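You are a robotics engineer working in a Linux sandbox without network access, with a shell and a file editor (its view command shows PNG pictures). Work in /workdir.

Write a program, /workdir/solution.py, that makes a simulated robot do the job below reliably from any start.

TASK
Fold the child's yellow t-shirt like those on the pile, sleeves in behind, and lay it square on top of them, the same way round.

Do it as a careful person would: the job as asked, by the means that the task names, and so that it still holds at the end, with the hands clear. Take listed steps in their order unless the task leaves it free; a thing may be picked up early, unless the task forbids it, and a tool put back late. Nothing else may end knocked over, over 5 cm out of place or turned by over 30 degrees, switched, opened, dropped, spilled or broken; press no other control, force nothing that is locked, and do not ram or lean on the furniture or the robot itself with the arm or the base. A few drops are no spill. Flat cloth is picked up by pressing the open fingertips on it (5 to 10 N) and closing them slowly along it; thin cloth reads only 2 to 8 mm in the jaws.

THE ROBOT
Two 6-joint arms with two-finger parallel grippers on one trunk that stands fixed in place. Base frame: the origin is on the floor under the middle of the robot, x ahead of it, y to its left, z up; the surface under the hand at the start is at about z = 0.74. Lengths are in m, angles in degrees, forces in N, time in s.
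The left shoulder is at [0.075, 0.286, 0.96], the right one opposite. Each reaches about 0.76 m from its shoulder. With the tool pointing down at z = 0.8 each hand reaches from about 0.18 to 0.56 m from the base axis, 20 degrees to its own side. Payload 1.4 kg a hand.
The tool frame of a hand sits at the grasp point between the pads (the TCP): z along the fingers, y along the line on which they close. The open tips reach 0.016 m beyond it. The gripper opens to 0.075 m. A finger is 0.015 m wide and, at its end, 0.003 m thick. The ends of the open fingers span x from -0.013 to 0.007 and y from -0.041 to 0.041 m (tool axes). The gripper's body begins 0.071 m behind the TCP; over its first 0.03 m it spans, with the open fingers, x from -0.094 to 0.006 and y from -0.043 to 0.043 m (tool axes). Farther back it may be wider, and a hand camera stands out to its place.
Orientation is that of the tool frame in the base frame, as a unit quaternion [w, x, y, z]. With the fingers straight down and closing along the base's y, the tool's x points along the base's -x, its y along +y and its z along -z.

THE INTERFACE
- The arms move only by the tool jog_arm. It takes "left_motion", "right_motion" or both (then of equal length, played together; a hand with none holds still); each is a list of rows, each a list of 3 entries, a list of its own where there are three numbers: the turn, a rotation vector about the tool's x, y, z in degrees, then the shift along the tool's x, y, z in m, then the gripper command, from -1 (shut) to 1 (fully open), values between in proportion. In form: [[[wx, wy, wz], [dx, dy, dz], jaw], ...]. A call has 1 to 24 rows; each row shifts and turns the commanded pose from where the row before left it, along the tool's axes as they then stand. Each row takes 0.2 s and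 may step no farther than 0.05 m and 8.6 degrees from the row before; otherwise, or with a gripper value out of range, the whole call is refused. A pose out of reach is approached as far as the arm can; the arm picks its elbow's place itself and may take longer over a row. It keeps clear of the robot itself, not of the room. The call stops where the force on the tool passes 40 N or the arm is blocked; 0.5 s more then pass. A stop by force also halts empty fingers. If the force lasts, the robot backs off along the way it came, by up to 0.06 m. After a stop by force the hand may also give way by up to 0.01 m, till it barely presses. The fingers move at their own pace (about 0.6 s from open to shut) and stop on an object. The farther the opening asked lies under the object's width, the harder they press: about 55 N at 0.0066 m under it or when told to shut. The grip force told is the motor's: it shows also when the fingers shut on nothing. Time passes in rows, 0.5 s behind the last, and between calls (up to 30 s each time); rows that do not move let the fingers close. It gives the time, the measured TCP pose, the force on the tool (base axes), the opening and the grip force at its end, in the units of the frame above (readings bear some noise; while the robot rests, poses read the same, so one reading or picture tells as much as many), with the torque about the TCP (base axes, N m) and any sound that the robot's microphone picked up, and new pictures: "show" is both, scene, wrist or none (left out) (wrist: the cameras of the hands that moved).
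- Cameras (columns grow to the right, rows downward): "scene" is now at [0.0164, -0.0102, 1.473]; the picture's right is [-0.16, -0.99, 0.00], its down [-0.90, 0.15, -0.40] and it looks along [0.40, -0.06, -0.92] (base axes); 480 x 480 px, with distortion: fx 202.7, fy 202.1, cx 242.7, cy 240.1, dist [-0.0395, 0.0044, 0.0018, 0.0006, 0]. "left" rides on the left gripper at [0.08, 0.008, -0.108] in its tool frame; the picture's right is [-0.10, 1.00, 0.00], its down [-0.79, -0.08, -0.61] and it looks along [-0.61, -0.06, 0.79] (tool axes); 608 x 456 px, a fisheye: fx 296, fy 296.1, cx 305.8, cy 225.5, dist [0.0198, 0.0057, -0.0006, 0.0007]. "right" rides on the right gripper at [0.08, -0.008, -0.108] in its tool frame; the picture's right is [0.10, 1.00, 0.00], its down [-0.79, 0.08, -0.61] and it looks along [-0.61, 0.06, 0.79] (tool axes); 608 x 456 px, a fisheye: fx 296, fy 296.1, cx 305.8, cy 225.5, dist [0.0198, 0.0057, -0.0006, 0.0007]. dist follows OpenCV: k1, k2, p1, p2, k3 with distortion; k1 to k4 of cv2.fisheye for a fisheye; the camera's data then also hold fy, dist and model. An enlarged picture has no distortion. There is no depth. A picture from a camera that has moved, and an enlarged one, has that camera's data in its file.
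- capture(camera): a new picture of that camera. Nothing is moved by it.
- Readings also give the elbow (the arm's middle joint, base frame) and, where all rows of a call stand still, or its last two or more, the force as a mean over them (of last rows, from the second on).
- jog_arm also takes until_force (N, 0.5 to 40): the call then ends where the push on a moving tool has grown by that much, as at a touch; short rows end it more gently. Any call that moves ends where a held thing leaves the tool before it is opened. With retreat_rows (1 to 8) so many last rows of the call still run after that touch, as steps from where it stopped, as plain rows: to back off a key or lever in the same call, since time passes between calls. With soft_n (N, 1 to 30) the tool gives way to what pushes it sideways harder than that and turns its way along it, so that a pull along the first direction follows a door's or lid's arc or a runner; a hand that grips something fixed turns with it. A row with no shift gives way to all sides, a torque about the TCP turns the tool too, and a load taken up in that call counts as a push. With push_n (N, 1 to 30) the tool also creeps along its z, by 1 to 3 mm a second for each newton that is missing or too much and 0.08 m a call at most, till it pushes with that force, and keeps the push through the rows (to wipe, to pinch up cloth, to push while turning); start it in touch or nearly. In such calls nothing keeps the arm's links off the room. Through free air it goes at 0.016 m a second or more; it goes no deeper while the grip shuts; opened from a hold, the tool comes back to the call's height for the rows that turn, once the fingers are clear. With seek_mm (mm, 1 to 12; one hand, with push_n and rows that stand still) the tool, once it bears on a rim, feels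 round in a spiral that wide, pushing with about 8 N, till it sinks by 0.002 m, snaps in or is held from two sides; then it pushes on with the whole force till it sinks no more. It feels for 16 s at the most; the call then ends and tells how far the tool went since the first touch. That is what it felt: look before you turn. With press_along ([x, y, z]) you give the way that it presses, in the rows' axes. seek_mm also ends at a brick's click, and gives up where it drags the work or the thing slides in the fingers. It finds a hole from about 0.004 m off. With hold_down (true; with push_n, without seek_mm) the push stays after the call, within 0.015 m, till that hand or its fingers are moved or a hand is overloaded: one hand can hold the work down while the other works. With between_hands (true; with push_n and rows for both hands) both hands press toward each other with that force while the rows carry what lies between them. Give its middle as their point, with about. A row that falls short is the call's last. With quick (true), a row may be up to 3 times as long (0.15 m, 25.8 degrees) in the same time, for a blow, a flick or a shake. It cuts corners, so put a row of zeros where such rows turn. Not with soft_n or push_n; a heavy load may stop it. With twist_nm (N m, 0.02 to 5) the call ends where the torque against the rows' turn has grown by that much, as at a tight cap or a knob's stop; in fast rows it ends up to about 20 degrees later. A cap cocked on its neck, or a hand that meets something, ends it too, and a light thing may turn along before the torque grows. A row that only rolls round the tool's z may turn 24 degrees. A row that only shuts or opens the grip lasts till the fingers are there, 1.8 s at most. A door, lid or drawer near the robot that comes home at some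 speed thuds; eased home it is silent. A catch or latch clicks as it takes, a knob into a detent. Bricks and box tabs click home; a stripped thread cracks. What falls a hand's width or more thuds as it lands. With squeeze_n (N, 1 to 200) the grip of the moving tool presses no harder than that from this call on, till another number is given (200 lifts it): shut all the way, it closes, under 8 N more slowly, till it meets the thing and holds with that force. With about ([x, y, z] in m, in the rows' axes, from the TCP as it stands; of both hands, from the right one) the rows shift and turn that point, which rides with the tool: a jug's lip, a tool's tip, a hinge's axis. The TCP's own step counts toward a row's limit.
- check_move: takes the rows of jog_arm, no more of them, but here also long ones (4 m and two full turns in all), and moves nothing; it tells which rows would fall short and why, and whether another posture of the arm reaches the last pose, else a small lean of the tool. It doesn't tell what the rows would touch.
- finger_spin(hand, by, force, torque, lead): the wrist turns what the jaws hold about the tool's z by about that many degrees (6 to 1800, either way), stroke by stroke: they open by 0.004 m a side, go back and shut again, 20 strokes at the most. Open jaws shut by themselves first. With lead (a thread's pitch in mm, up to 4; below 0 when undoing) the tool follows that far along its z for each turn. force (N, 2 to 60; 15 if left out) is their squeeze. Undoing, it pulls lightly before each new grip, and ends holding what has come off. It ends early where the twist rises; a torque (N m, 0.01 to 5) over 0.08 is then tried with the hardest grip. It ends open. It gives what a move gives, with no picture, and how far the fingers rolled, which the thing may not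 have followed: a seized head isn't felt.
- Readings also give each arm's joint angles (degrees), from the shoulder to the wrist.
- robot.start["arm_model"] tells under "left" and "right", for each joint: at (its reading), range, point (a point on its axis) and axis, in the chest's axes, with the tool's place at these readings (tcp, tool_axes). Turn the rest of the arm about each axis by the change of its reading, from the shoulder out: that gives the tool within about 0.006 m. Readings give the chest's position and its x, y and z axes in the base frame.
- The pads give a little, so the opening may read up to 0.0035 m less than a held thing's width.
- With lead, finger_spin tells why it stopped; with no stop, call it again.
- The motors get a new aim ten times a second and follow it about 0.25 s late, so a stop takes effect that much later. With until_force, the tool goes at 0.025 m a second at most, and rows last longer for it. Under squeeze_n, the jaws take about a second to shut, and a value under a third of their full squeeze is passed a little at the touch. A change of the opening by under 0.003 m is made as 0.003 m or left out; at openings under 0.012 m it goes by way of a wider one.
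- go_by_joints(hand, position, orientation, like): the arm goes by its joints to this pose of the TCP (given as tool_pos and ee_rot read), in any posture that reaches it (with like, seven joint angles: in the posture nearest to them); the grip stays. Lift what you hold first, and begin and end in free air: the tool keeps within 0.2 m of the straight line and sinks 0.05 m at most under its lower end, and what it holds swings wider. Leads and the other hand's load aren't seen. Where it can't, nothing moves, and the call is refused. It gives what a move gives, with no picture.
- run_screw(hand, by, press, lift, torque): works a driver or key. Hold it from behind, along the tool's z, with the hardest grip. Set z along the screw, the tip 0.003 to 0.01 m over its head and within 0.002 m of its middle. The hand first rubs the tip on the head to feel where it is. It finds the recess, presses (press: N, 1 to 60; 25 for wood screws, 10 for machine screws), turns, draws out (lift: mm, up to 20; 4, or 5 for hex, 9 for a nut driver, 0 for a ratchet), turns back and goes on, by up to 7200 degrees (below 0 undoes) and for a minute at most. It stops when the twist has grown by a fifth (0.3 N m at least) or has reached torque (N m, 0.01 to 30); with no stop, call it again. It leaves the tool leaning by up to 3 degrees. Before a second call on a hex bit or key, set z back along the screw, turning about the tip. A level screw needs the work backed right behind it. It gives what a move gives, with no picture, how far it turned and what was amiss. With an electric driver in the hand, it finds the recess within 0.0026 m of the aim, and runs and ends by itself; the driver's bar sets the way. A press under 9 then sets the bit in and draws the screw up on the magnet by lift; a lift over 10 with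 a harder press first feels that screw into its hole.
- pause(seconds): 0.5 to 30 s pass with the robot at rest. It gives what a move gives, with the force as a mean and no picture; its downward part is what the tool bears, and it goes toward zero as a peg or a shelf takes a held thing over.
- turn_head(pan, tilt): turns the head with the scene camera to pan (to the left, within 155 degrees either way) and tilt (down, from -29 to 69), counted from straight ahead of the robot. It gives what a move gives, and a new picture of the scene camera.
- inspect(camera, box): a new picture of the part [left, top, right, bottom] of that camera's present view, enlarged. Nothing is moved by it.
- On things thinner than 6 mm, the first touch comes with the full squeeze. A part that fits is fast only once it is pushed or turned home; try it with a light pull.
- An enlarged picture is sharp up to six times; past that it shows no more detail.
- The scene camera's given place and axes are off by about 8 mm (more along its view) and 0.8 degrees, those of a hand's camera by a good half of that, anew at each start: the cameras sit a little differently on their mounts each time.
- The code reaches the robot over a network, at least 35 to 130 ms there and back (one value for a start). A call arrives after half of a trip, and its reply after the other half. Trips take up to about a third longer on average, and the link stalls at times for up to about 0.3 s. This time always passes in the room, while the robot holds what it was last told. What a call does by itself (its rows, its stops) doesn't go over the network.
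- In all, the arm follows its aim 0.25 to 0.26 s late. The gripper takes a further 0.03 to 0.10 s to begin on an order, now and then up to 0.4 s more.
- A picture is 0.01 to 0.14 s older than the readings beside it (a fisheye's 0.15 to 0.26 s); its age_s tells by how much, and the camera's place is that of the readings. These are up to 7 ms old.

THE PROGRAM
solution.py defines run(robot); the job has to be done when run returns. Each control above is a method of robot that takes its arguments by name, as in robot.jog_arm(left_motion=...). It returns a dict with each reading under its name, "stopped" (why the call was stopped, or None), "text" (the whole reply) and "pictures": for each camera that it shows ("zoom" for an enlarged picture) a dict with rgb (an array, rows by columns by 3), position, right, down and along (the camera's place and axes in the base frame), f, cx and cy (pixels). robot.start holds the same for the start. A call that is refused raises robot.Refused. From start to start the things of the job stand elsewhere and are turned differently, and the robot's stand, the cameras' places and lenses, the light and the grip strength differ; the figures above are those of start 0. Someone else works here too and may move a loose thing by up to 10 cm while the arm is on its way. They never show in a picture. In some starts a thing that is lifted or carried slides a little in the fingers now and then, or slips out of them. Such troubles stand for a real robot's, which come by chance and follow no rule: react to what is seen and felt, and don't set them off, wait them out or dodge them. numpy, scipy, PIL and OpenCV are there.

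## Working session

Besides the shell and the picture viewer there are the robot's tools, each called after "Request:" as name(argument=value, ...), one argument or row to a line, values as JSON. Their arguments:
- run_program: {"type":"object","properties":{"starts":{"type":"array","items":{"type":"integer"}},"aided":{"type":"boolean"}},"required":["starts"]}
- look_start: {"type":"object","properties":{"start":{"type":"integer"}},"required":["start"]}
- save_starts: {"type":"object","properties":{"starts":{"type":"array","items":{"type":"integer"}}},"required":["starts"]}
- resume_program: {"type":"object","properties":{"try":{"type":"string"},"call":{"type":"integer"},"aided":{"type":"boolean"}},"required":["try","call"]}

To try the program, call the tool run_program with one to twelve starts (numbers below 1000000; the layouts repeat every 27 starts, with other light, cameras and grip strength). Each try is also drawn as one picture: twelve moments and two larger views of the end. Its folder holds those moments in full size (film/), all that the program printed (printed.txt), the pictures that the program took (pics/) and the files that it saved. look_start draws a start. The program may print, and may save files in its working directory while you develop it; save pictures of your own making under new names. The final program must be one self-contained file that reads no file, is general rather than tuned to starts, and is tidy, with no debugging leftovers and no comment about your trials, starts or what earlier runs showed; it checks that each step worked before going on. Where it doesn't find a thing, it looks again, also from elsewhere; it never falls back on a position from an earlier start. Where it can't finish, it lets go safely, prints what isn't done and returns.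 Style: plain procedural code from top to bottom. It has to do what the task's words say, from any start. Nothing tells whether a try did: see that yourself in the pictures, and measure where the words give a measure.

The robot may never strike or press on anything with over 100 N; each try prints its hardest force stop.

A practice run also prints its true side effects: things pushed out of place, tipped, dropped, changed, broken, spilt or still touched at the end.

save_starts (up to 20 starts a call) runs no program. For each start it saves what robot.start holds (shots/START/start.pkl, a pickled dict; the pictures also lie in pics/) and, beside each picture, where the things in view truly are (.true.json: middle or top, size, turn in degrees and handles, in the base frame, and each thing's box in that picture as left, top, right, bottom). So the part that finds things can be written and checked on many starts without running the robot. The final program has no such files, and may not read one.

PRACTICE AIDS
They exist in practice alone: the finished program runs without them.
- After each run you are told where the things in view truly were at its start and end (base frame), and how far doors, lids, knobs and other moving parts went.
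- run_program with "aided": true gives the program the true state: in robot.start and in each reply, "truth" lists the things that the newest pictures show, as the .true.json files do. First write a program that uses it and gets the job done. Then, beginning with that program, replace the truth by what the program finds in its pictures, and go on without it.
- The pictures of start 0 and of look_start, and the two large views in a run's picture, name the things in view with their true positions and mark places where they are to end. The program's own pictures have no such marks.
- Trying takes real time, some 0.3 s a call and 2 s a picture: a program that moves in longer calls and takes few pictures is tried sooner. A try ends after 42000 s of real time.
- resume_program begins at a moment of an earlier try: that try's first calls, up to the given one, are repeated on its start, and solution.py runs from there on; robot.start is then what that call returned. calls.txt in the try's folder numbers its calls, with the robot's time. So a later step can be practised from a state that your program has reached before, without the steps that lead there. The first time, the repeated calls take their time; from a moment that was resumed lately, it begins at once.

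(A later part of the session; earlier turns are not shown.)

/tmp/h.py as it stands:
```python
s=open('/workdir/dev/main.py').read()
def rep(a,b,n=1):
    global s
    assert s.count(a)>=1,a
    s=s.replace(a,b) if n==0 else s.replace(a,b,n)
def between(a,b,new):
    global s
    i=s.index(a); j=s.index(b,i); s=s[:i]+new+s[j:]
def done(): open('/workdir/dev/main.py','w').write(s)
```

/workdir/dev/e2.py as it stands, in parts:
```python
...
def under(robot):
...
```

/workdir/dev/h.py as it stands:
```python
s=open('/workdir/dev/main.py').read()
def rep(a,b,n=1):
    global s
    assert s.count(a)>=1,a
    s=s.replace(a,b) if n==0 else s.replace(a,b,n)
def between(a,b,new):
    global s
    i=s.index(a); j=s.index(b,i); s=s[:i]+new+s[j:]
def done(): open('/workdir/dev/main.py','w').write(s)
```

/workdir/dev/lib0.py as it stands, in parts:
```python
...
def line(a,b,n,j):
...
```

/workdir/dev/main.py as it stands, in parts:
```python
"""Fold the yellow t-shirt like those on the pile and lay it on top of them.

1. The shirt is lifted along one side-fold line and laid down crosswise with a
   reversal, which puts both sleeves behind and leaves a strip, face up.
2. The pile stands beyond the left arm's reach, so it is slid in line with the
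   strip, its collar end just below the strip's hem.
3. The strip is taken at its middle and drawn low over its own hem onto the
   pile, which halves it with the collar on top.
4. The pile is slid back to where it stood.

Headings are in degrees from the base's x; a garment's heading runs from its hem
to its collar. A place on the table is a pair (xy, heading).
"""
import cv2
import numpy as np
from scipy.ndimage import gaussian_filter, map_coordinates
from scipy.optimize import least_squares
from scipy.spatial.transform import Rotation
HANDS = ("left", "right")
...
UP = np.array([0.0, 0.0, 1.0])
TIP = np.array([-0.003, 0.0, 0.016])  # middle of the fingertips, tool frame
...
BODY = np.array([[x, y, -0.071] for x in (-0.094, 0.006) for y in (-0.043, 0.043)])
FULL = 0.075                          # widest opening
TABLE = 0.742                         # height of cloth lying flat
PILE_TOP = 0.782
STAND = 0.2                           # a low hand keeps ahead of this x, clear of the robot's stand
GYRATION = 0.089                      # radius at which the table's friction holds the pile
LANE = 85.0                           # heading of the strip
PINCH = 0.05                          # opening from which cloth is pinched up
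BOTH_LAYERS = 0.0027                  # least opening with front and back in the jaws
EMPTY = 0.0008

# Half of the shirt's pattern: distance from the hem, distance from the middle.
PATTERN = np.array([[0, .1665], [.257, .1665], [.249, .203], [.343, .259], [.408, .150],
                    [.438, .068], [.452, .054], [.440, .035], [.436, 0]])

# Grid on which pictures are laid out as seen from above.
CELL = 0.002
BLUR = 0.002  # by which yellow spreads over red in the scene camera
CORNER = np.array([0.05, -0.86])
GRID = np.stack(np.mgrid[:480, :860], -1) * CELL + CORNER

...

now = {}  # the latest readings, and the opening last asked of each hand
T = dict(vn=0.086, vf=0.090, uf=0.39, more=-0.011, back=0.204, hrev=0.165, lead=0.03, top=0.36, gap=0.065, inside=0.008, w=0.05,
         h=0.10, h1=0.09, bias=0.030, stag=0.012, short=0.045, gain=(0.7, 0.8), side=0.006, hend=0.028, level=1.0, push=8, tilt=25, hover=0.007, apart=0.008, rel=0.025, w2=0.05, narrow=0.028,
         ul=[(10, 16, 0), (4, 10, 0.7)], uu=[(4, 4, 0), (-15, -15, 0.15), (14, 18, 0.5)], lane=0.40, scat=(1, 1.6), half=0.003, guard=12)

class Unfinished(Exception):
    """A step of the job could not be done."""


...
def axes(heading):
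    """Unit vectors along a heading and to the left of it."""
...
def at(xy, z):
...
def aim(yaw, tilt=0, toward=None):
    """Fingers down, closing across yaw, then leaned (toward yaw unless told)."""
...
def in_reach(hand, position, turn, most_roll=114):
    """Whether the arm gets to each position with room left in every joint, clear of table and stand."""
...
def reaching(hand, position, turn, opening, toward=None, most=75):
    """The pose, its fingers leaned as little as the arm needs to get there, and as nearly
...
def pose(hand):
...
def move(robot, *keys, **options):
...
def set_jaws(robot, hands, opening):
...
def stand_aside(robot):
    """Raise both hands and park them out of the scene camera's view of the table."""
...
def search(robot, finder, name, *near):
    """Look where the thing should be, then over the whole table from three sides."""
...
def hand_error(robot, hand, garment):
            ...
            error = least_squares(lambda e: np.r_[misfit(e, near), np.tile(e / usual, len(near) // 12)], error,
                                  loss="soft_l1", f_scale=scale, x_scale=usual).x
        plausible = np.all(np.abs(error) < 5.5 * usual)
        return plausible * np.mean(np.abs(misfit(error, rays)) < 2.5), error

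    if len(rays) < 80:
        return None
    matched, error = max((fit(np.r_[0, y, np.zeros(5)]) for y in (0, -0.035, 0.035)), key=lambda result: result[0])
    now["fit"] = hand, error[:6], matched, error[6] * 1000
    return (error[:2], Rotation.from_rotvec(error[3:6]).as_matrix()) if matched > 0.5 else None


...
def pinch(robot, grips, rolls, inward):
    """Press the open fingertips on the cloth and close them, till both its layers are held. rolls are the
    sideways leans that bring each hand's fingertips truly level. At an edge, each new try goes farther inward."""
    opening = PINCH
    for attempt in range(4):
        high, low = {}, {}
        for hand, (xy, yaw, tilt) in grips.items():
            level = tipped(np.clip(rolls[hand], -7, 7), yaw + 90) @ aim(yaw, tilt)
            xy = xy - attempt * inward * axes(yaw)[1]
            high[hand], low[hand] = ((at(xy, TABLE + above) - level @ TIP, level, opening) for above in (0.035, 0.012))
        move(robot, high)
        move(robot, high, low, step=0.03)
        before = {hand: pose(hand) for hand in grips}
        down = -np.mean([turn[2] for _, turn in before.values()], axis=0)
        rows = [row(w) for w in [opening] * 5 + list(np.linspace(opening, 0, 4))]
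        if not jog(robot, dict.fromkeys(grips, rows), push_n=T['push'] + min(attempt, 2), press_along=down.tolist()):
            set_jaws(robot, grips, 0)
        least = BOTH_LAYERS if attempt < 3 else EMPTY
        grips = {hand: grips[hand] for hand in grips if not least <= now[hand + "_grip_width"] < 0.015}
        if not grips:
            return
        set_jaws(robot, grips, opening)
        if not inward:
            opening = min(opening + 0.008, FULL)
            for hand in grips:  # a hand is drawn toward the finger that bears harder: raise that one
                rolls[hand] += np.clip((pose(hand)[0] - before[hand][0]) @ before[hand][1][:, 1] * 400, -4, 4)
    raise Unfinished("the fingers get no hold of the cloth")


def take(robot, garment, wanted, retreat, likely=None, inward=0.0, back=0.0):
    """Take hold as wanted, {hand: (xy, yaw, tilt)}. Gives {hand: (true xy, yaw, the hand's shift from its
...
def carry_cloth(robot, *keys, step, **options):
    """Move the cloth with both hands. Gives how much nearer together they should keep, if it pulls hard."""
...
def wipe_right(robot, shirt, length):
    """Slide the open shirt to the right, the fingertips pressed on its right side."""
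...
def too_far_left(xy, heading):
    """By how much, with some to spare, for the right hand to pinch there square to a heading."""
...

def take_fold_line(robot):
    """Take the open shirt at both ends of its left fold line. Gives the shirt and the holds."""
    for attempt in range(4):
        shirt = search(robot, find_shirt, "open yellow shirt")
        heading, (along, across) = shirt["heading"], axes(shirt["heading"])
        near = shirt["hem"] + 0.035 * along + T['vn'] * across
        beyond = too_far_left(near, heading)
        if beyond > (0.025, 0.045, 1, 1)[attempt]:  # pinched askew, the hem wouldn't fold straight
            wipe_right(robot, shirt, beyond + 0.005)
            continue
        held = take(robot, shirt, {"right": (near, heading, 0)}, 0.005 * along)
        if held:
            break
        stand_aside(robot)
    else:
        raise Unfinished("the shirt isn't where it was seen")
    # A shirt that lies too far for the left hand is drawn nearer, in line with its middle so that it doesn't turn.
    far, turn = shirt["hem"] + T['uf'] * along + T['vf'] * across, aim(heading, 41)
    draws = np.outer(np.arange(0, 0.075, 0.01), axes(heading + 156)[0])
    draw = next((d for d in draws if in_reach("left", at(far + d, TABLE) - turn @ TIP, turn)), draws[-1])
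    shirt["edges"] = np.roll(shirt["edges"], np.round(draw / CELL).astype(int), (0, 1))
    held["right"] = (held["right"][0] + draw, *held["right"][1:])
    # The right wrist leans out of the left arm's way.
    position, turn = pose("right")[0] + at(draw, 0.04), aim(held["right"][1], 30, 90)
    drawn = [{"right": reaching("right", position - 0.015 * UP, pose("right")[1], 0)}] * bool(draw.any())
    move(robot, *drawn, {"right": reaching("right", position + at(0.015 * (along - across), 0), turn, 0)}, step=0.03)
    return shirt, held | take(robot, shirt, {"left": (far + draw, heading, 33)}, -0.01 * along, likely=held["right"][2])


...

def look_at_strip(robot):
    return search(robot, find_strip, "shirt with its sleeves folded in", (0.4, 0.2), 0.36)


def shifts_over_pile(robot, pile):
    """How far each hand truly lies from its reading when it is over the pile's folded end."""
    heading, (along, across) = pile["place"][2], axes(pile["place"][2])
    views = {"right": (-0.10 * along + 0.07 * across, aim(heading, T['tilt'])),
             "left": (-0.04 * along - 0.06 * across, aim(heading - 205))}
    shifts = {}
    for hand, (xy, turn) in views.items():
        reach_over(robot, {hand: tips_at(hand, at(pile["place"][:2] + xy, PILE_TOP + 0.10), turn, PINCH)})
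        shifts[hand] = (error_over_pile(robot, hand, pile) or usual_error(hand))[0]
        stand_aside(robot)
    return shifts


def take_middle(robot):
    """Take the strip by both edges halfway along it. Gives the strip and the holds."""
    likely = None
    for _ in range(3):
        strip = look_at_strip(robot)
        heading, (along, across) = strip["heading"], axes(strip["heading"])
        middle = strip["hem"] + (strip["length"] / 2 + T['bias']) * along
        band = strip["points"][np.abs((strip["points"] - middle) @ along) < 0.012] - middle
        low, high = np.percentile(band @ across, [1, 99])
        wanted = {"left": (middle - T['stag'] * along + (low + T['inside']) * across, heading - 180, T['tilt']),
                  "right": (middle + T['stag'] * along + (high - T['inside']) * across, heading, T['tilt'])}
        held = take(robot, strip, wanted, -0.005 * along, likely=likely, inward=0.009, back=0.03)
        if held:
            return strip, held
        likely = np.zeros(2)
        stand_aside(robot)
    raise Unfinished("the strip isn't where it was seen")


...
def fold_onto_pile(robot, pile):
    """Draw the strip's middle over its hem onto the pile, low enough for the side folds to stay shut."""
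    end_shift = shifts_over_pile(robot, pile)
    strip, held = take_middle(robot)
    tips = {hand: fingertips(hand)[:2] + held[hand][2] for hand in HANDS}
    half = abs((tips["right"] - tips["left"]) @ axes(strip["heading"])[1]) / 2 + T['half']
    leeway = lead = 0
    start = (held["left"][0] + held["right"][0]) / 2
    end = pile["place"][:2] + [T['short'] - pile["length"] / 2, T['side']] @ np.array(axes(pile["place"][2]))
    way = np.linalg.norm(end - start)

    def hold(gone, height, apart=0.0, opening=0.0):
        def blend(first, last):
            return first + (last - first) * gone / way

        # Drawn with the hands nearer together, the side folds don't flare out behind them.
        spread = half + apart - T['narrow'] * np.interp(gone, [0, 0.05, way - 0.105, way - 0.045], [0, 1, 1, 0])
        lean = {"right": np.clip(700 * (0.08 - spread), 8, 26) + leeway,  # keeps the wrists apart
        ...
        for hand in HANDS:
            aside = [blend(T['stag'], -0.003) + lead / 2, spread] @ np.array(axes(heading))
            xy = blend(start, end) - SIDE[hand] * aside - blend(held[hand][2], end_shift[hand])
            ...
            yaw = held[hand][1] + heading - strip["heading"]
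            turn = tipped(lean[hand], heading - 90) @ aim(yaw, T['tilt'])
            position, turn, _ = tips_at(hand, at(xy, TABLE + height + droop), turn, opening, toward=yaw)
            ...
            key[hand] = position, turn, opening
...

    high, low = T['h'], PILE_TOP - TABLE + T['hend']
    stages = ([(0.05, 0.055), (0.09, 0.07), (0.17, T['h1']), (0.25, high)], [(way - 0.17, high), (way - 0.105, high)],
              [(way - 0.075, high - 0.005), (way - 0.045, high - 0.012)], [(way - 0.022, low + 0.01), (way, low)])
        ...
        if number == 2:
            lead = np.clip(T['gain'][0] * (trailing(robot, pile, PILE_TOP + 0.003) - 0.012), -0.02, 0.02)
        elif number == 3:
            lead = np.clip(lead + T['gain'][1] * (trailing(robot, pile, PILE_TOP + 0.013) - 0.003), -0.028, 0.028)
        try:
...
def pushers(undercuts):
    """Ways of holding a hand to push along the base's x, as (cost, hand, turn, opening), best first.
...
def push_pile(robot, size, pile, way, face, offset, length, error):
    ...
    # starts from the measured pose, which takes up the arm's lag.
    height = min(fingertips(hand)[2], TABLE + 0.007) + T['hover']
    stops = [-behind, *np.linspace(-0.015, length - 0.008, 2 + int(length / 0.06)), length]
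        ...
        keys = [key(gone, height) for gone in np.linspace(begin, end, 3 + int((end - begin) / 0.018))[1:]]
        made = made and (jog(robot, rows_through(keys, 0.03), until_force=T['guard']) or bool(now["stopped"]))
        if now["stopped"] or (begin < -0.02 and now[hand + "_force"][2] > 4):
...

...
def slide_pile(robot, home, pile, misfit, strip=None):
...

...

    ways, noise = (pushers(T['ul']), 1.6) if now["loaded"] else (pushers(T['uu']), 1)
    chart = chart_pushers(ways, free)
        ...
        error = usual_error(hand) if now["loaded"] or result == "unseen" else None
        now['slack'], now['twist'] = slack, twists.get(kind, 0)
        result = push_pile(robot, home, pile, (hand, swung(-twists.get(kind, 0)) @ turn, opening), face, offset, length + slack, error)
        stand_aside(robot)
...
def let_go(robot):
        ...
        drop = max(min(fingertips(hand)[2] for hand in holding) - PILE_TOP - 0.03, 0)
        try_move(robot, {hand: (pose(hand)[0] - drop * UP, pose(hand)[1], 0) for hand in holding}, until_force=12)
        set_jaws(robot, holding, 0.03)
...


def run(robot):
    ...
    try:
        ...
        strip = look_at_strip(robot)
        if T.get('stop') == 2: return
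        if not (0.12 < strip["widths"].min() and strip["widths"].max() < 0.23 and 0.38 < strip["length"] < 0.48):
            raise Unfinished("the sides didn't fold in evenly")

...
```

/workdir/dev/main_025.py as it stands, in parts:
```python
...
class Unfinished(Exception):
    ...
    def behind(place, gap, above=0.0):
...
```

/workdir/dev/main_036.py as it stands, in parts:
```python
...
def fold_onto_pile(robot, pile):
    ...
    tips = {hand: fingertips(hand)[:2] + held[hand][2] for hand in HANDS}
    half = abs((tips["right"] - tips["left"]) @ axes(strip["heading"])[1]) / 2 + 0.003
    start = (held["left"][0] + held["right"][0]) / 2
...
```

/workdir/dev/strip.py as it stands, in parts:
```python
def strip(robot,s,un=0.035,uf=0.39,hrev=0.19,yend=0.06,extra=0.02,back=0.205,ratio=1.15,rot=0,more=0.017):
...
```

```bash
cd /workdir; cp dev/main.py dev/main_046pre.py; python3 - <<'E'
exec(open('/workdir/dev/h.py').read())
between('"""Fold the yellow','import cv2','''"""Fold the yellow t-shirt like those on the pile and lay it on top of them.

1. The shirt is lifted along one side-fold line and laid down crosswise with a
   reversal, which puts both sleeves behind and leaves a strip, face up.
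2. The pile stands beyond the left arm's reach, so it is slid in line with the
   strip, its collar end just below the strip's hem.
3. The strip is taken at its middle and drawn low over its own hem onto the
   pile, which halves it with the collar on top.
4. The pile is slid back to where it stood.

Things are found with the scene camera. The hands lie off their readings, so
each hand's own camera is matched against that view before the hand goes down.

Headings are in degrees from the base's x; a garment's heading runs from its hem
to its collar. A place on the table is an array (x, y, heading).
"""
''')
between('FULL = 0.075','# Half of the shirt','''TABLE = 0.742                         # height of cloth lying flat
PILE_TOP = 0.782
STAND = 0.2                           # a low hand keeps ahead of this x, clear of the robot's stand
GYRATION = 0.089                      # radius at which the table's friction holds the pile

# Openings of the jaws.
FULL = 0.075
PINCH = 0.05          # from which cloth is pinched up
BOTH_LAYERS = 0.0027  # the least with front and back between them
EMPTY = 0.0008

# The folds.
FOLD_LINE = 0.086  # distance of the side folds from the shirt's middle
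LANE = 85.0        # heading of the strip
TILT = 25          # lean of the fingers that hold its middle; the hands lean opposite ways
STAGGER = 0.012    # they pinch this far behind their tips

''')
between('''now = {}''','''class Unfinished''','''# Leans of a hand that pushes the pile, as (with spread fingers, with shut ones, extra cost). With the
# yellow shirt on the pile only the tips may touch it, at its lowest shirt.
BARE_LEANS = [(4, 4, 0), (-15, -15, 0.15), (14, 18, 0.5)]
LOADED_LEANS = [(10, 16, 0), (4, 10, 0.7)]

now = {}  # the latest readings, the opening last asked of each hand, and what is learnt on the way


''')
rep('''    now["fit"] = hand, error[:6], matched, error[6] * 1000
''','')
rep("push_n=T['push'] + min(attempt, 2)","push_n=8 + min(attempt, 2)")
between('def take_fold_line(','def look_at_strip','''def take_hem(robot):
    """Take the open shirt with the right hand where its left fold line meets the hem. Gives the shirt and the hold."""
    wipes = 0
    for _ in range(6):
        shirt = search(robot, find_shirt, "open yellow shirt")
        along, across = axes(shirt["heading"])
        spot = shirt["hem"] + 0.035 * along + FOLD_LINE * across
        beyond = too_far_left(spot, shirt["heading"])
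        if beyond > 0.025 + 0.02 * wipes:  # pinched askew, the hem wouldn't fold straight
            wipe_right(robot, shirt, beyond + 0.005)
            wipes += 1
            continue
        held = take(robot, shirt, {"right": (spot, shirt["heading"], 0)}, 0.005 * along)
        if held:
            return shirt, held
        stand_aside(robot)
    raise Unfinished("the shirt isn't where it was seen")


def take_fold_line(robot):
    """Take the open shirt at both ends of its left fold line. Gives the shirt and the holds."""
    shirt, held = take_hem(robot)
    heading, (along, across) = shirt["heading"], axes(shirt["heading"])
    hem_spot, yaw, shift = held["right"]
    spot, turn = shirt["hem"] + 0.39 * along + (FOLD_LINE + 0.004) * across, aim(heading, 41)
    # A shirt that lies too far for the left hand is drawn nearer, in line with its middle so that it doesn't turn.
    draws = np.outer(np.arange(0, 0.075, 0.01), axes(heading + 156)[0])
    draw = next((d for d in draws if in_reach("left", at(spot + d, TABLE) - turn @ TIP, turn)), draws[-1])
    shirt["edges"] = np.roll(shirt["edges"], np.round(draw / CELL).astype(int), (0, 1))
    position = pose("right")[0] + at(draw, 0.04)
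    keys = [reaching("right", position - 0.015 * UP, pose("right")[1], 0)] if draw.any() else []
    # The right wrist leans out of the left arm's way.
    keys.append(reaching("right", position + at(0.015 * (along - across), 0), aim(yaw, 30, 90), 0))
    move(robot, *[{"right": key} for key in keys], step=0.03)
    held = take(robot, shirt, {"left": (spot + draw, heading, 33)}, -0.01 * along, likely=shift)
    return shirt, held | {"right": (hem_spot + draw, yaw, shift)}


def fold_sleeves(robot):
    """Lift the shirt by its left fold line and lay it crosswise as a strip, sleeves behind."""
    shirt, held = take_fold_line(robot)
    span = np.linalg.norm(held["left"][0] - held["right"][0]) + 0.004
    swing = {hand: held[hand][1] - shirt["heading"] for hand in HANDS}
    lane_left = axes(LANE)[1]
    leftward = np.clip((held["left"][2] - held["right"][2])[1] / 2, -0.005, 0.02)  # evens out the arms' reach
    end = np.array([max(0.40, shirt["hem"][0] + 0.075), 0.027 + leftward]) + FOLD_LINE * lane_left

    def hold(xy, heading, height, tilt=20, extra=0.0, opening=0.0):
        """The right hand at xy, the left one along the heading, and by extra higher and farther out."""
        along, across = axes(heading)
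        return {"right": reaching("right", at(xy, TABLE + height), aim(heading + swing["right"]), opening),
                "left": reaching("left", at(xy + span * along - extra * across, TABLE + height + extra),
                                 aim(heading + swing["left"], tilt), opening)}

    def over_lane(out, height, extra=0.0, opening=0.0):
        return hold(end - out * lane_left, LANE, height, extra=extra, opening=opening)

    first, top = -0.03, 0.36                   # how far out and how high the hanging shirt starts
    out, turning, extra = 0.204, 0.165, -0.011  # and where the hands turn back
    heading = shirt["heading"] + 17
    start = held["left"][0] - (span + 0.03) * axes(heading)[0]
    lift = [hold(start, heading, 0.10, 33), hold(np.array([0.25, start[1] / 2 - 0.04]), 25, 0.2, 33),
            hold(np.array([0.26, -0.08]), 35, 0.31, 33), hold(np.array([0.27, -0.09]), 50, 0.35, 30),
            hold(np.array([0.29, -0.04]), 70, top, 25), over_lane(first, top)]
    span -= carry_cloth(robot, *lift, step=0.035)
    span = min(span, np.linalg.norm(pose("left")[0] - pose("right")[0]) - 0.002)
    # Going out lays down the lower sleeve; coming back covers it and turns the other one under.
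    keys = [over_lane(first + (out - first) * s, top + (turning - top) * s, extra * s) for s in (1 / 3, 2 / 3, 1)]
    span -= carry_cloth(robot, *keys, step=0.033)
    for shares in ((0.25, 0.5), (0.75, 1)):
        keys = [over_lane(out + (0.02 - out) * s, turning + (0.035 - turning) * s, extra * (1 - s)) for s in shares]
        if shares[-1] == 1:
            keys.append(over_lane(0, 0.028))
        span -= carry_cloth(robot, *keys, step=0.03)
    set_jaws(robot, HANDS, 0.03)
    move(robot, over_lane(-0.02, 0.045, opening=0.03), over_lane(-0.025, 0.12, opening=0.03))
    stand_aside(robot)


''')
rep("aim(heading, T['tilt'])),","aim(heading, TILT)),")
rep('''(strip["length"] / 2 + T['bias'])''','''(strip["length"] / 2 + 0.03)''')
between('''        wanted = {"left": (middle - T''','''        held = take(robot, strip''','''        wanted = {"left": (middle - STAGGER * along + (low + 0.008) * across, heading - 180, TILT),
                  "right": (middle + STAGGER * along + (high - 0.008) * across, heading, TILT)}
''')
rep("/ 2 + T['half']","/ 2 + 0.003")
rep('''[T['short'] - pile["length"] / 2, T['side']]''','''[0.045 - pile["length"] / 2, 0.006]''')
rep("T['narrow']","0.028"); rep("blend(T['stag'], -0.003)","blend(STAGGER, -0.003)"); rep("aim(yaw, T['tilt'])","aim(yaw, TILT)")
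rep("high, low = T['h'], PILE_TOP - TABLE + T['hend']","high, low = 0.10, PILE_TOP - TABLE + 0.028")
rep("(0.17, T['h1'])","(0.17, 0.09)"); rep("T['gain'][0]","0.7"); rep("T['gain'][1]","0.8")
rep("+ T['hover']","+ 0.007"); rep("until_force=T['guard']","until_force=12")
rep('''(pushers(T['ul']), 1.6) if now["loaded"] else (pushers(T['uu']), 1)''','''(pushers(LOADED_LEANS), 1.6) if now["loaded"] else (pushers(BARE_LEANS), 1)''')
rep('''        now['slack'], now['twist'] = slack, twists.get(kind, 0)
''','')
rep('''        if T.get('stop') == 2: return
''','')
done()
E
grep -n "T\[" dev/main.py; awk 'length>120{print FILENAME":"FNR": "length}' dev/main.py | wc -l; sed -n '/^def hand_error/,/^def take_hem/p' dev/main.py
```

```text
997:    goal = np.r_[strip["hem"] - (T['gap'] + home["length"] / 2) * along, strip["heading"]]
9
def hand_error(robot, hand, garment):
    """How far the hand truly lies from its reading (shift, turn), judged by the garment's
    edges in its own camera. None if they aren't where the scene camera saw them."""
    camera = robot.capture(camera=hand)["pictures"][hand]
    tool, origin, rays = pose(hand)[0], np.array(camera["position"]), edge_rays(camera, garment["colour"])

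    def misfit(error, rays):
        turn = Rotation.from_rotvec(error[3:6])
        eye, turned = tool + error[:3] + turn.apply(origin - tool), turn.apply(rays)
        gaps = np.min([distance_at(garment["edges"], meet(eye, turned, z)) for z in garment["levels"]], 0)
        if "motif" in garment:  # it lies on top of the folds, at a height that is found with the rest
            level, head = garment["levels"][-1], np.array(now["scene"]["position"])
            xy = meet(eye, turned, level + 0.004 + error[6])
            inner = distance_at(garment["motif"], xy + (xy - head[:2]) * (0.004 + error[6]) / (head[2] - level))
            gaps = np.where(np.abs(inner) < np.abs(gaps), inner, gaps)
        return gaps * np.abs(rays[:, 2])**1.5 * 1000

    def fit(error):
        usual = np.array([0.012, 0.012, 0.006, 0.05, 0.05, 0.05, 0.006])
        for gate, scale in ((30, 4), (10, 1.5), (4, 1)):
            near = rays[np.abs(misfit(error, rays)) < gate]
            if len(near) < 80:
                return 0, error
            error = least_squares(lambda e: np.r_[misfit(e, near), np.tile(e / usual, len(near) // 12)], error,
                                  loss="soft_l1", f_scale=scale, x_scale=usual).x
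        plausible = np.all(np.abs(error) < 5.5 * usual)
        return plausible * np.mean(np.abs(misfit(error, rays)) < 2.5), error

    if len(rays) < 80:
        return None
    matched, error = max((fit(np.r_[0, y, np.zeros(5)]) for y in (0, -0.035, 0.035)), key=lambda result: result[0])
    return (error[:2], Rotation.from_rotvec(error[3:6]).as_matrix()) if matched > 0.5 else None


def error_over_pile(robot, hand, pile):
    """Like hand_error, and kept for later."""
    error = hand_error(robot, hand, pile)
    if error:
        now[hand + "_errors"].append((error[0], bearing(error[1][:, 0])))
    return error


def usual_error(hand):
    """The mean of the hand's errors over the pile, in place and heading."""
    shifts, yaws = zip(*now[hand + "_errors"] or [(np.zeros(2), 0)])
    return np.mean(shifts, 0), swung(np.mean(yaws))


# ---------------------------------------------------------------- cloth

def pinch(robot, grips, rolls, inward):
    """Press the open fingertips on the cloth and close them, till both its layers are held. rolls are the
    sideways leans that bring each hand's fingertips truly level. At an edge, each new try goes farther inward."""
    opening = PINCH
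    for attempt in range(4):
        high, low = {}, {}
        for hand, (xy, yaw, tilt) in grips.items():
            level = tipped(np.clip(rolls[hand], -7, 7), yaw + 90) @ aim(yaw, tilt)
            xy = xy - attempt * inward * axes(yaw)[1]
            high[hand], low[hand] = ((at(xy, TABLE + above) - level @ TIP, level, opening) for above in (0.035, 0.012))
        move(robot, high)
        move(robot, high, low, step=0.03)
        before = {hand: pose(hand) for hand in grips}
        down = -np.mean([turn[2] for _, turn in before.values()], axis=0)
        rows = [row(w) for w in [opening] * 5 + list(np.linspace(opening, 0, 4))]
        if not jog(robot, dict.fromkeys(grips, rows), push_n=8 + min(attempt, 2), press_along=down.tolist()):
            set_jaws(robot, grips, 0)
        least = BOTH_LAYERS if attempt < 3 else EMPTY
        grips = {hand: grips[hand] for hand in grips if not least <= now[hand + "_grip_width"] < 0.015}
        if not grips:
            return
        set_jaws(robot, grips, opening)
        if not inward:
            opening = min(opening + 0.008, FULL)
            for hand in grips:  # a hand is drawn toward the finger that bears harder: raise that one
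                rolls[hand] += np.clip((pose(hand)[0] - before[hand][0]) @ before[hand][1][:, 1] * 400, -4, 4)
    raise Unfinished("the fingers get no hold of the cloth")


def take(robot, garment, wanted, retreat, likely=None, inward=0.0, back=0.0):
    """Take hold as wanted, {hand: (xy, yaw, tilt)}. Gives {hand: (true xy, yaw, the hand's shift from its
    reading)}, or None if the garment isn't where it was seen and no shift is likely."""
    grips = within_reach(wanted, dict.fromkeys(wanted, 0), retreat)
    reach_over(robot, {hand: tips_at(hand, at(xy - back * axes(yaw)[0], TABLE + 0.08), aim(yaw, tilt), PINCH)
                       for hand, (xy, yaw, tilt) in grips.items()})
    shifts, skews = {}, {}
    for hand in wanted:
        shifts[hand], skews[hand] = hand_error(robot, hand, garment) or (likely, np.eye(3))
        if shifts[hand] is None:
            return None
    grips = within_reach(wanted, shifts, retreat)
    rolls = {hand: -np.degrees(np.arcsin(skews[hand][2, :2] @ axes(yaw)[1])) for hand, (_, yaw, _) in grips.items()}
    pinch(robot, grips, rolls, inward)
    return {hand: (xy + shifts[hand], yaw, shifts[hand]) for hand, (xy, yaw, _) in grips.items()}


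def carry_cloth(robot, *keys, step, **options):
    """Move the cloth with both hands. Gives how much nearer together they should keep, if it pulls hard."""
    move(robot, *keys, step=step, **options)
    if min(now[hand + "_grip_width"] for hand in HANDS) < EMPTY:
        raise Unfinished("the shirt slipped out of the fingers")
    between = pose("left")[0] - pose("right")[0]
    span, asked = np.linalg.norm(between), np.linalg.norm(keys[-1]["left"][0] - keys[-1]["right"][0])
    pull = np.subtract(now["right_force"], now["left_force"]) @ between / span / 2
    return max(asked - span, 0) + 0.004 * (pull - 1.5) if pull > 2 else 0


def wipe_right(robot, shirt, length):
    """Slide the open shirt to the right, the fingertips pressed on its right side."""
    along, across = axes(shirt["heading"])
    wanted = {"right": (shirt["hem"] + 0.17 * along - 0.125 * across, shirt["heading"], 0)}
    xy, yaw, tilt = within_reach(wanted, {"right": 0}, -0.01 * along)["right"]
    turn, opening = aim(yaw, tilt), 0.02
    high, low = ({"right": (at(xy, TABLE + above) - turn @ TIP, turn, opening)} for above in (0.08, 0.012))
    reach_over(robot, high)
    move(robot, low, step=0.03)
    turn, stroke = pose("right")[1], at(length * axes(shirt["heading"] - 85)[0], 0)
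    rows = [row(opening)] * 5 + [row(opening, shift=turn.T @ stroke / 8)] * 8
    jog(robot, {"right": rows}, push_n=6, press_along=(-turn[2]).tolist())
    move(robot, {"right": (pose("right")[0] + 0.06 * UP, turn, opening)})
    stand_aside(robot)


def too_far_left(xy, heading):
    """By how much, with some to spare, for the right hand to pinch there square to a heading."""
    turns = [aim(heading, tilt) for tilt in range(-15, 44, 2)]
    for beyond in np.arange(0, 0.08, 0.01):
        if any(in_reach("right", at(xy + [0, 0.045 - beyond], TABLE) - turn @ TIP, turn) for turn in turns):
            break
    return beyond


def take_hem(robot):
```

```bash
cd /workdir; wc dev/main.py; sed -n 1,330p dev/main.py
```

```text
 1065  7113 54161 dev/main.py
"""Fold the yellow t-shirt like those on the pile and lay it on top of them.

1. The shirt is lifted along one side-fold line and laid down crosswise with a
   reversal, which puts both sleeves behind and leaves a strip, face up.
2. The pile stands beyond the left arm's reach, so it is slid in line with the
   strip, its collar end just below the strip's hem.
3. The strip is taken at its middle and drawn low over its own hem onto the
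   pile, which halves it with the collar on top.
4. The pile is slid back to where it stood.

Things are found with the scene camera. The hands lie off their readings, so
each hand's own camera is matched against that view before the hand goes down.

Headings are in degrees from the base's x; a garment's heading runs from its hem
to its collar. A place on the table is an array (x, y, heading).
"""
import cv2
import numpy as np
from scipy.ndimage import gaussian_filter, map_coordinates
from scipy.optimize import least_squares
from scipy.spatial.transform import Rotation

HANDS = ("left", "right")
SIDE = {"left": 1, "right": -1}
UP = np.array([0.0, 0.0, 1.0])
TIP = np.array([-0.003, 0.0, 0.016])  # middle of the fingertips, tool frame
EYE = np.array([0.08, 0.0, -0.108])   # the hand's camera, tool frame
BODY = np.array([[x, y, -0.071] for x in (-0.094, 0.006) for y in (-0.043, 0.043)])
TABLE = 0.742                         # height of cloth lying flat
PILE_TOP = 0.782
STAND = 0.2                           # a low hand keeps ahead of this x, clear of the robot's stand
GYRATION = 0.089                      # radius at which the table's friction holds the pile

# Openings of the jaws.
FULL = 0.075
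PINCH = 0.05          # from which cloth is pinched up
BOTH_LAYERS = 0.0027  # the least with front and back between them
EMPTY = 0.0008

# The folds.
FOLD_LINE = 0.086  # distance of the side folds from the shirt's middle
LANE = 85.0        # heading of the strip
TILT = 25          # lean of the fingers that hold its middle; the hands lean opposite ways
STAGGER = 0.012    # they pinch this far behind their tips

# Half of the shirt's pattern: distance from the hem, distance from the middle.
PATTERN = np.array([[0, .1665], [.257, .1665], [.249, .203], [.343, .259], [.408, .150],
                    [.438, .068], [.452, .054], [.440, .035], [.436, 0]])

# Grid on which pictures are laid out as seen from above.
CELL = 0.002
BLUR = 0.002  # by which yellow spreads over red in the scene camera
CORNER = np.array([0.05, -0.86])
GRID = np.stack(np.mgrid[:480, :860], -1) * CELL + CORNER

# Places of the pile (x, y, heading) over which its pushes are planned.
PLACES = np.stack(np.mgrid[0.27:0.63:0.006, -0.70:0.0:0.015, -55:135:5], -1)
PLACE_STEP = PLACES[1, 1, 1] - PLACES[0, 0, 0]
SPOTS = GRID[:350:5, :500:5]  # where the fingers may touch it
HOPELESS = 30.0  # a cost, counted in pushes

# Leans of a hand that pushes the pile, as (with spread fingers, with shut ones, extra cost). With the
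# yellow shirt on the pile only the tips may touch it, at its lowest shirt.
BARE_LEANS = [(4, 4, 0), (-15, -15, 0.15), (14, 18, 0.5)]
LOADED_LEANS = [(10, 16, 0), (4, 10, 0.7)]

now = {}  # the latest readings, the opening last asked of each hand, and what is learnt on the way


class Unfinished(Exception):
    """A step of the job could not be done."""


# ---------------------------------------------------------------- geometry

def axes(heading):
    """Unit vectors along a heading and to the left of it."""
    c, s = np.cos(np.radians(heading)), np.sin(np.radians(heading))
    return np.array([c, s]), np.array([-s, c])


def bearing(vector):
    return np.degrees(np.arctan2(vector[1], vector[0]))


def wrap(angle, period=360):
    return (angle + period / 2) % period - period / 2


def at(xy, z):
    return np.array([xy[0], xy[1], z])


def tipped(tilt, toward):
    """Rotation that leans downward fingers by tilt toward a heading."""
    return Rotation.from_rotvec(-np.radians(tilt) * at(axes(toward)[1], 0)).as_matrix()


def swung(yaw):
    return Rotation.from_euler("z", yaw, degrees=True).as_matrix()


def aim(yaw, tilt=0, toward=None):
    """Fingers down, closing across yaw, then leaned (toward yaw unless told)."""
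    return tipped(tilt, yaw if toward is None else toward) @ swung(yaw) @ np.diag([-1.0, 1.0, -1.0])


def shoulder(hand):
    return np.array([0.06, 0.3 * SIDE[hand], 0.96])


def in_reach(hand, position, turn, most_roll=114):
    """Whether the arm gets to each position with room left in every joint, clear of table and stand."""
    eye, fingers = position + turn @ EYE, turn[:, 2]
    clear = eye[..., 2] > np.where(eye[..., 0] < STAND, 0.876, TABLE + 0.032)
    clear &= position[..., 2] + (BODY @ turn[2]).min() > TABLE + 0.016
    upper, fore, cuff = 0.264, 0.252, 0.074
    x, y, z = np.moveaxis(position + turn @ [-0.044, 0, -0.166] - shoulder(hand), -1, 0)
    r = np.hypot(x, y)
    out, across = np.stack([x / r, y / r, 0 * r], -1), np.stack([-y / r, x / r, 0 * r], -1)
    pitch = np.arctan2(out @ fingers, -fingers[2])
    r, z = r - 0.02 - cuff * np.sin(pitch), z + cuff * np.cos(pitch)
    span = np.clip(np.hypot(r, z), 0.15, 0.503)
    lift = np.arctan2(r, z) - np.arccos((upper**2 + span**2 - fore**2) / (2 * upper * span))
    elbow = np.pi + 0.24 - np.arccos((upper**2 + fore**2 - span**2) / (2 * upper * fore))
    unrolled = -np.cos(pitch)[..., None] * out - np.sin(pitch)[..., None] * UP
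    roll = np.arctan2(unrolled @ turn[:, 1], unrolled @ turn[:, 0])
    joints = np.stack([lift, elbow, np.pi - pitch - lift - elbow, np.arcsin(across @ fingers), roll], -1)
    return clear & (span == np.hypot(r, z)) & np.all(np.abs(np.degrees(joints)) < [112, 171, 84, 84, most_roll], -1)


def reaching(hand, position, turn, opening, toward=None, most=75):
    """The pose, its fingers leaned as little as the arm needs to get there, and as nearly
    toward a heading as that allows. Where no lean helps, the arm will go as far as it can."""
    outward = bearing(position - shoulder(hand))
    aside = 0 if toward is None else wrap(toward - outward)
    for share, limit in ((1, 30), (0.7, 30), (0.4, 30), (0, most))[3 * (toward is None):]:
        for tilt in sorted(range(-20, limit), key=abs):
            leaned = tipped(tilt, outward + share * aside) @ turn
            if in_reach(hand, position, leaned):
                return position, leaned, opening
    return position, turn, opening


def pinching(hand, xy, yaw, tilt):
    """How the hand reaches a spot with both fingertips level, as (xy, yaw, tilt), its fingers as
    nearly as asked; None if it can't. Leaned farther, the camera would touch the table."""
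    options = [(swing, lean) for swing in range(-30, 71, 5) for lean in range(-15, 44, 2)]
    for swing, lean in sorted(options, key=lambda option: 0.7 * abs(option[0]) + abs(option[1] - tilt)):
        turn = aim(yaw + swing, lean)
        if in_reach(hand, at(xy, TABLE) - turn @ TIP, turn):
            return xy, yaw + swing, lean
    return None


def within_reach(wanted, shifts, retreat):
    """Grips for the hands, {hand: (xy, yaw, tilt)}, all moved by the retreat as often as needed."""
    for steps in range(7):
        grips = {hand: pinching(hand, xy - shifts[hand] + steps * retreat, yaw, tilt)
                 for hand, (xy, yaw, tilt) in wanted.items()}
        if all(grips.values()):
            return grips
    raise Unfinished("the cloth lies out of reach")


def tips_at(hand, point, turn, opening, **limits):
    """Like reaching, with the middle of the fingertips at the point."""
    turn = reaching(hand, point - turn @ TIP, turn, opening, **limits)[1]
    return point - turn @ TIP, turn, opening


# ---------------------------------------------------------------- moving

def pose(hand):
    w, x, y, z = now[hand + "_ee_rot"]
    return np.array(now[hand + "_tool_pos"]), Rotation.from_quat([x, y, z, w]).as_matrix()


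def jog(robot, rows, **options):
    """Play rows for one or both hands. False if they were stopped or fell short."""
    count = len(next(iter(rows.values())))
    for first in range(0, count, 24):
        part = {hand + "_motion": rows[hand][first:first + 24] for hand in rows}
        now.update(robot.jog_arm(**part, **options))
        for hand in rows:
            now[hand + "_asked"] = (part[hand + "_motion"][-1][2] + 1) * FULL / 2
        if now["stopped"] or "out of reach" in now["text"]:
            return False
    return True


def row(opening, turn=(0, 0, 0), shift=(0, 0, 0)):
    return [[float(a) for a in turn], [float(a) for a in shift], float(2 * opening / FULL - 1)]


def fingertips(hand):
    position, turn = pose(hand)
    return position + turn @ TIP


def rows_through(keys, step, start=None):
    """Rows that go straight from key to key, each {hand: (position, turn, opening)}."""
    last = {hand: start[hand][:2] if start else pose(hand) for hand in keys[0]}
    rows = {hand: [] for hand in keys[0]}
    for key in keys:
        turns = {hand: Rotation.from_matrix(last[hand][1].T @ key[hand][1]) for hand in rows}
        count = 1 + int(max(max(np.linalg.norm(key[hand][0] - last[hand][0]) / step,
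                                np.degrees(turns[hand].magnitude()) / 8) for hand in rows))
        for hand in rows:
            position, turn = last[hand]
            bit = turns[hand].as_rotvec() / count
            for _ in range(count):
                rows[hand].append(row(key[hand][2], np.degrees(bit), turn.T @ (key[hand][0] - position) / count))
                turn = turn @ Rotation.from_rotvec(bit).as_matrix()
            last[hand] = key[hand][:2]
    return rows


def try_move(robot, *keys, step=0.045, **options):
    """Go through the keys, and on to the next one where a row falls short. True if it arrived."""
    for _ in range(4):
        ran = jog(robot, rows_through(keys, step), **options)
        if now["stopped"]:
            return False
        gaps = [max(np.linalg.norm(pose(hand)[0] - key[hand][0]) for hand in key) for key in keys]
        if gaps[-1] < (0.04 if ran else 0.02):
            return True
        keys = keys[-1:] if ran else keys[min(int(np.argmin(gaps)) + 1, len(keys) - 1):]
    return False


def move(robot, *keys, **options):
    if not try_move(robot, *keys, **options):
        raise Unfinished(f"a move ended short ({now['stopped'] or 'no way there'})")


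def set_jaws(robot, hands, opening):
    jog(robot, {hand: [row(opening)] * 2 for hand in hands})


def reach_over(robot, above):
    """From where the hands are parked, by way of a high pose with the wrists unrolled."""
    halfway = {}
    for hand, (position, _, opening) in above.items():
        outward = (position - shoulder(hand))[:2]
        halfway[hand] = reaching(hand, at(position[:2] - 0.4 * outward + [0.1, 0], 0.95), aim(bearing(outward)), opening)
    move(robot, halfway, above, step=0.049)
    now.update(robot.pause(seconds=0.5))


def stand_aside(robot):
    """Raise both hands and park them out of the scene camera's view of the table."""
    raised, parked = {}, {}
    for hand in HANDS:
        side, opening = SIDE[hand], now[hand + "_asked"]
        parked[hand] = np.array([0.15, 0.60 * side, 1.0]), aim(70 * side), opening
        position = pose(hand)[0]
        if np.linalg.norm(position - parked[hand][0]) > 0.15:
            xy = np.clip(position[:2] + [0, 0.1 * side], [0.3, -0.58], [0.45, 0.58])
            raised[hand] = reaching(hand, at(xy, 0.95), aim(bearing(xy - shoulder(hand)[:2])), opening)
        else:
            raised[hand] = parked[hand]
    if not try_move(robot, raised, parked, step=0.049):
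        for hand, (position, turn, _) in parked.items():
            orientation = np.roll(Rotation.from_matrix(turn).as_quat(), 1)
            now.update(robot.go_by_joints(hand=hand, position=position.tolist(), orientation=orientation.tolist()))


# ---------------------------------------------------------------- seeing

def lens(camera):
    matrix = [[camera["f"], 0, camera["cx"]], [0, camera.get("fy", camera["f"]), camera["cy"]], [0, 0, 1]]
    basis = np.array([camera["right"], camera["down"], camera["along"]])
    return np.array(matrix, float), np.array(camera.get("dist", np.zeros(5)), float), basis


def pixels_of(camera, points):
    """Where points lie in a scene picture, its slight distortion aside."""
    matrix, _, basis = lens(camera)
    seen = (points - camera["position"]) @ basis.T @ matrix.T
    return seen[..., :2] / np.maximum(seen[..., 2:], 1e-6)


def rays_of(camera, pixels):
    matrix, dist, basis = lens(camera)
    undistort = cv2.fisheye.undistortPoints if camera.get("model") == "fisheye" else cv2.undistortPoints
    flat = undistort(pixels.astype(float).reshape(-1, 1, 2), matrix, dist).reshape(-1, 2)
    rays = np.c_[flat, np.ones(len(flat))] @ basis
    return rays / np.linalg.norm(rays, axis=1, keepdims=True)


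def meet(origin, rays, z):
    """Where rays meet the level z."""
    return origin[:2] + rays[:, :2] * ((z - origin[2]) / np.minimum(rays[:, 2:], -1e-3))


def colours(camera):
    """Masks of the picture, by hues taken against that of the red table top."""
    level = np.log(cv2.GaussianBlur(camera["rgb"], (0, 0), 0.8) + 4.0)
    green, blue = level[..., 1] - level[..., 0], level[..., 2] - level[..., 1]
    lit = level.max(-1) > np.log(35)
    table = lit & (green > -1.0) & (green < -0.48) & (blue > -0.36)
    if table.sum() > 2000:
        green, blue = green - np.median(green[table]), blue - np.median(blue[table])
    else:
        green, blue = green + 0.66, blue + 0.2
    yellow = lit & (green > 0.27) & (green < 0.75)
    yellow &= cv2.dilate((yellow & (blue < 0.6 * green - 0.62)).astype(np.uint8), np.ones((3, 3))) > 0  # not wood
    teal = lit & (green > 0.9) & (blue > -0.05)
    either = cv2.morphologyEx((yellow | teal).astype(np.uint8), cv2.MORPH_CLOSE, np.ones((7, 7))) > 0
    return {"yellow": yellow, "teal": teal, "either": either, "red": lit & (green < 0.2) & (blue > -0.25)}


def from_above(camera, mask, z):
    """The mask laid on the grid, as if all it shows were at the level z."""
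    pixels = pixels_of(camera, np.dstack([GRID, np.full(GRID.shape[:2], z)])).astype(np.float32)
    return cv2.remap(mask.astype(np.float32), pixels, None, cv2.INTER_LINEAR) > 0.5


def largest(mask, hull=False):
    """The largest patch of a mask, without thin strays and with its holes filled."""
    solid = cv2.morphologyEx(mask.astype(np.uint8), cv2.MORPH_OPEN, np.ones((3, 3)))
    outlines = cv2.findContours(solid, cv2.RETR_EXTERNAL, cv2.CHAIN_APPROX_NONE)[0]
    patch = np.zeros_like(solid)
    if outlines:
        outline = max(outlines, key=cv2.contourArea)
        cv2.drawContours(patch, [cv2.convexHull(outline) if hull else outline], 0, 1, -1)
    return patch > 0
```

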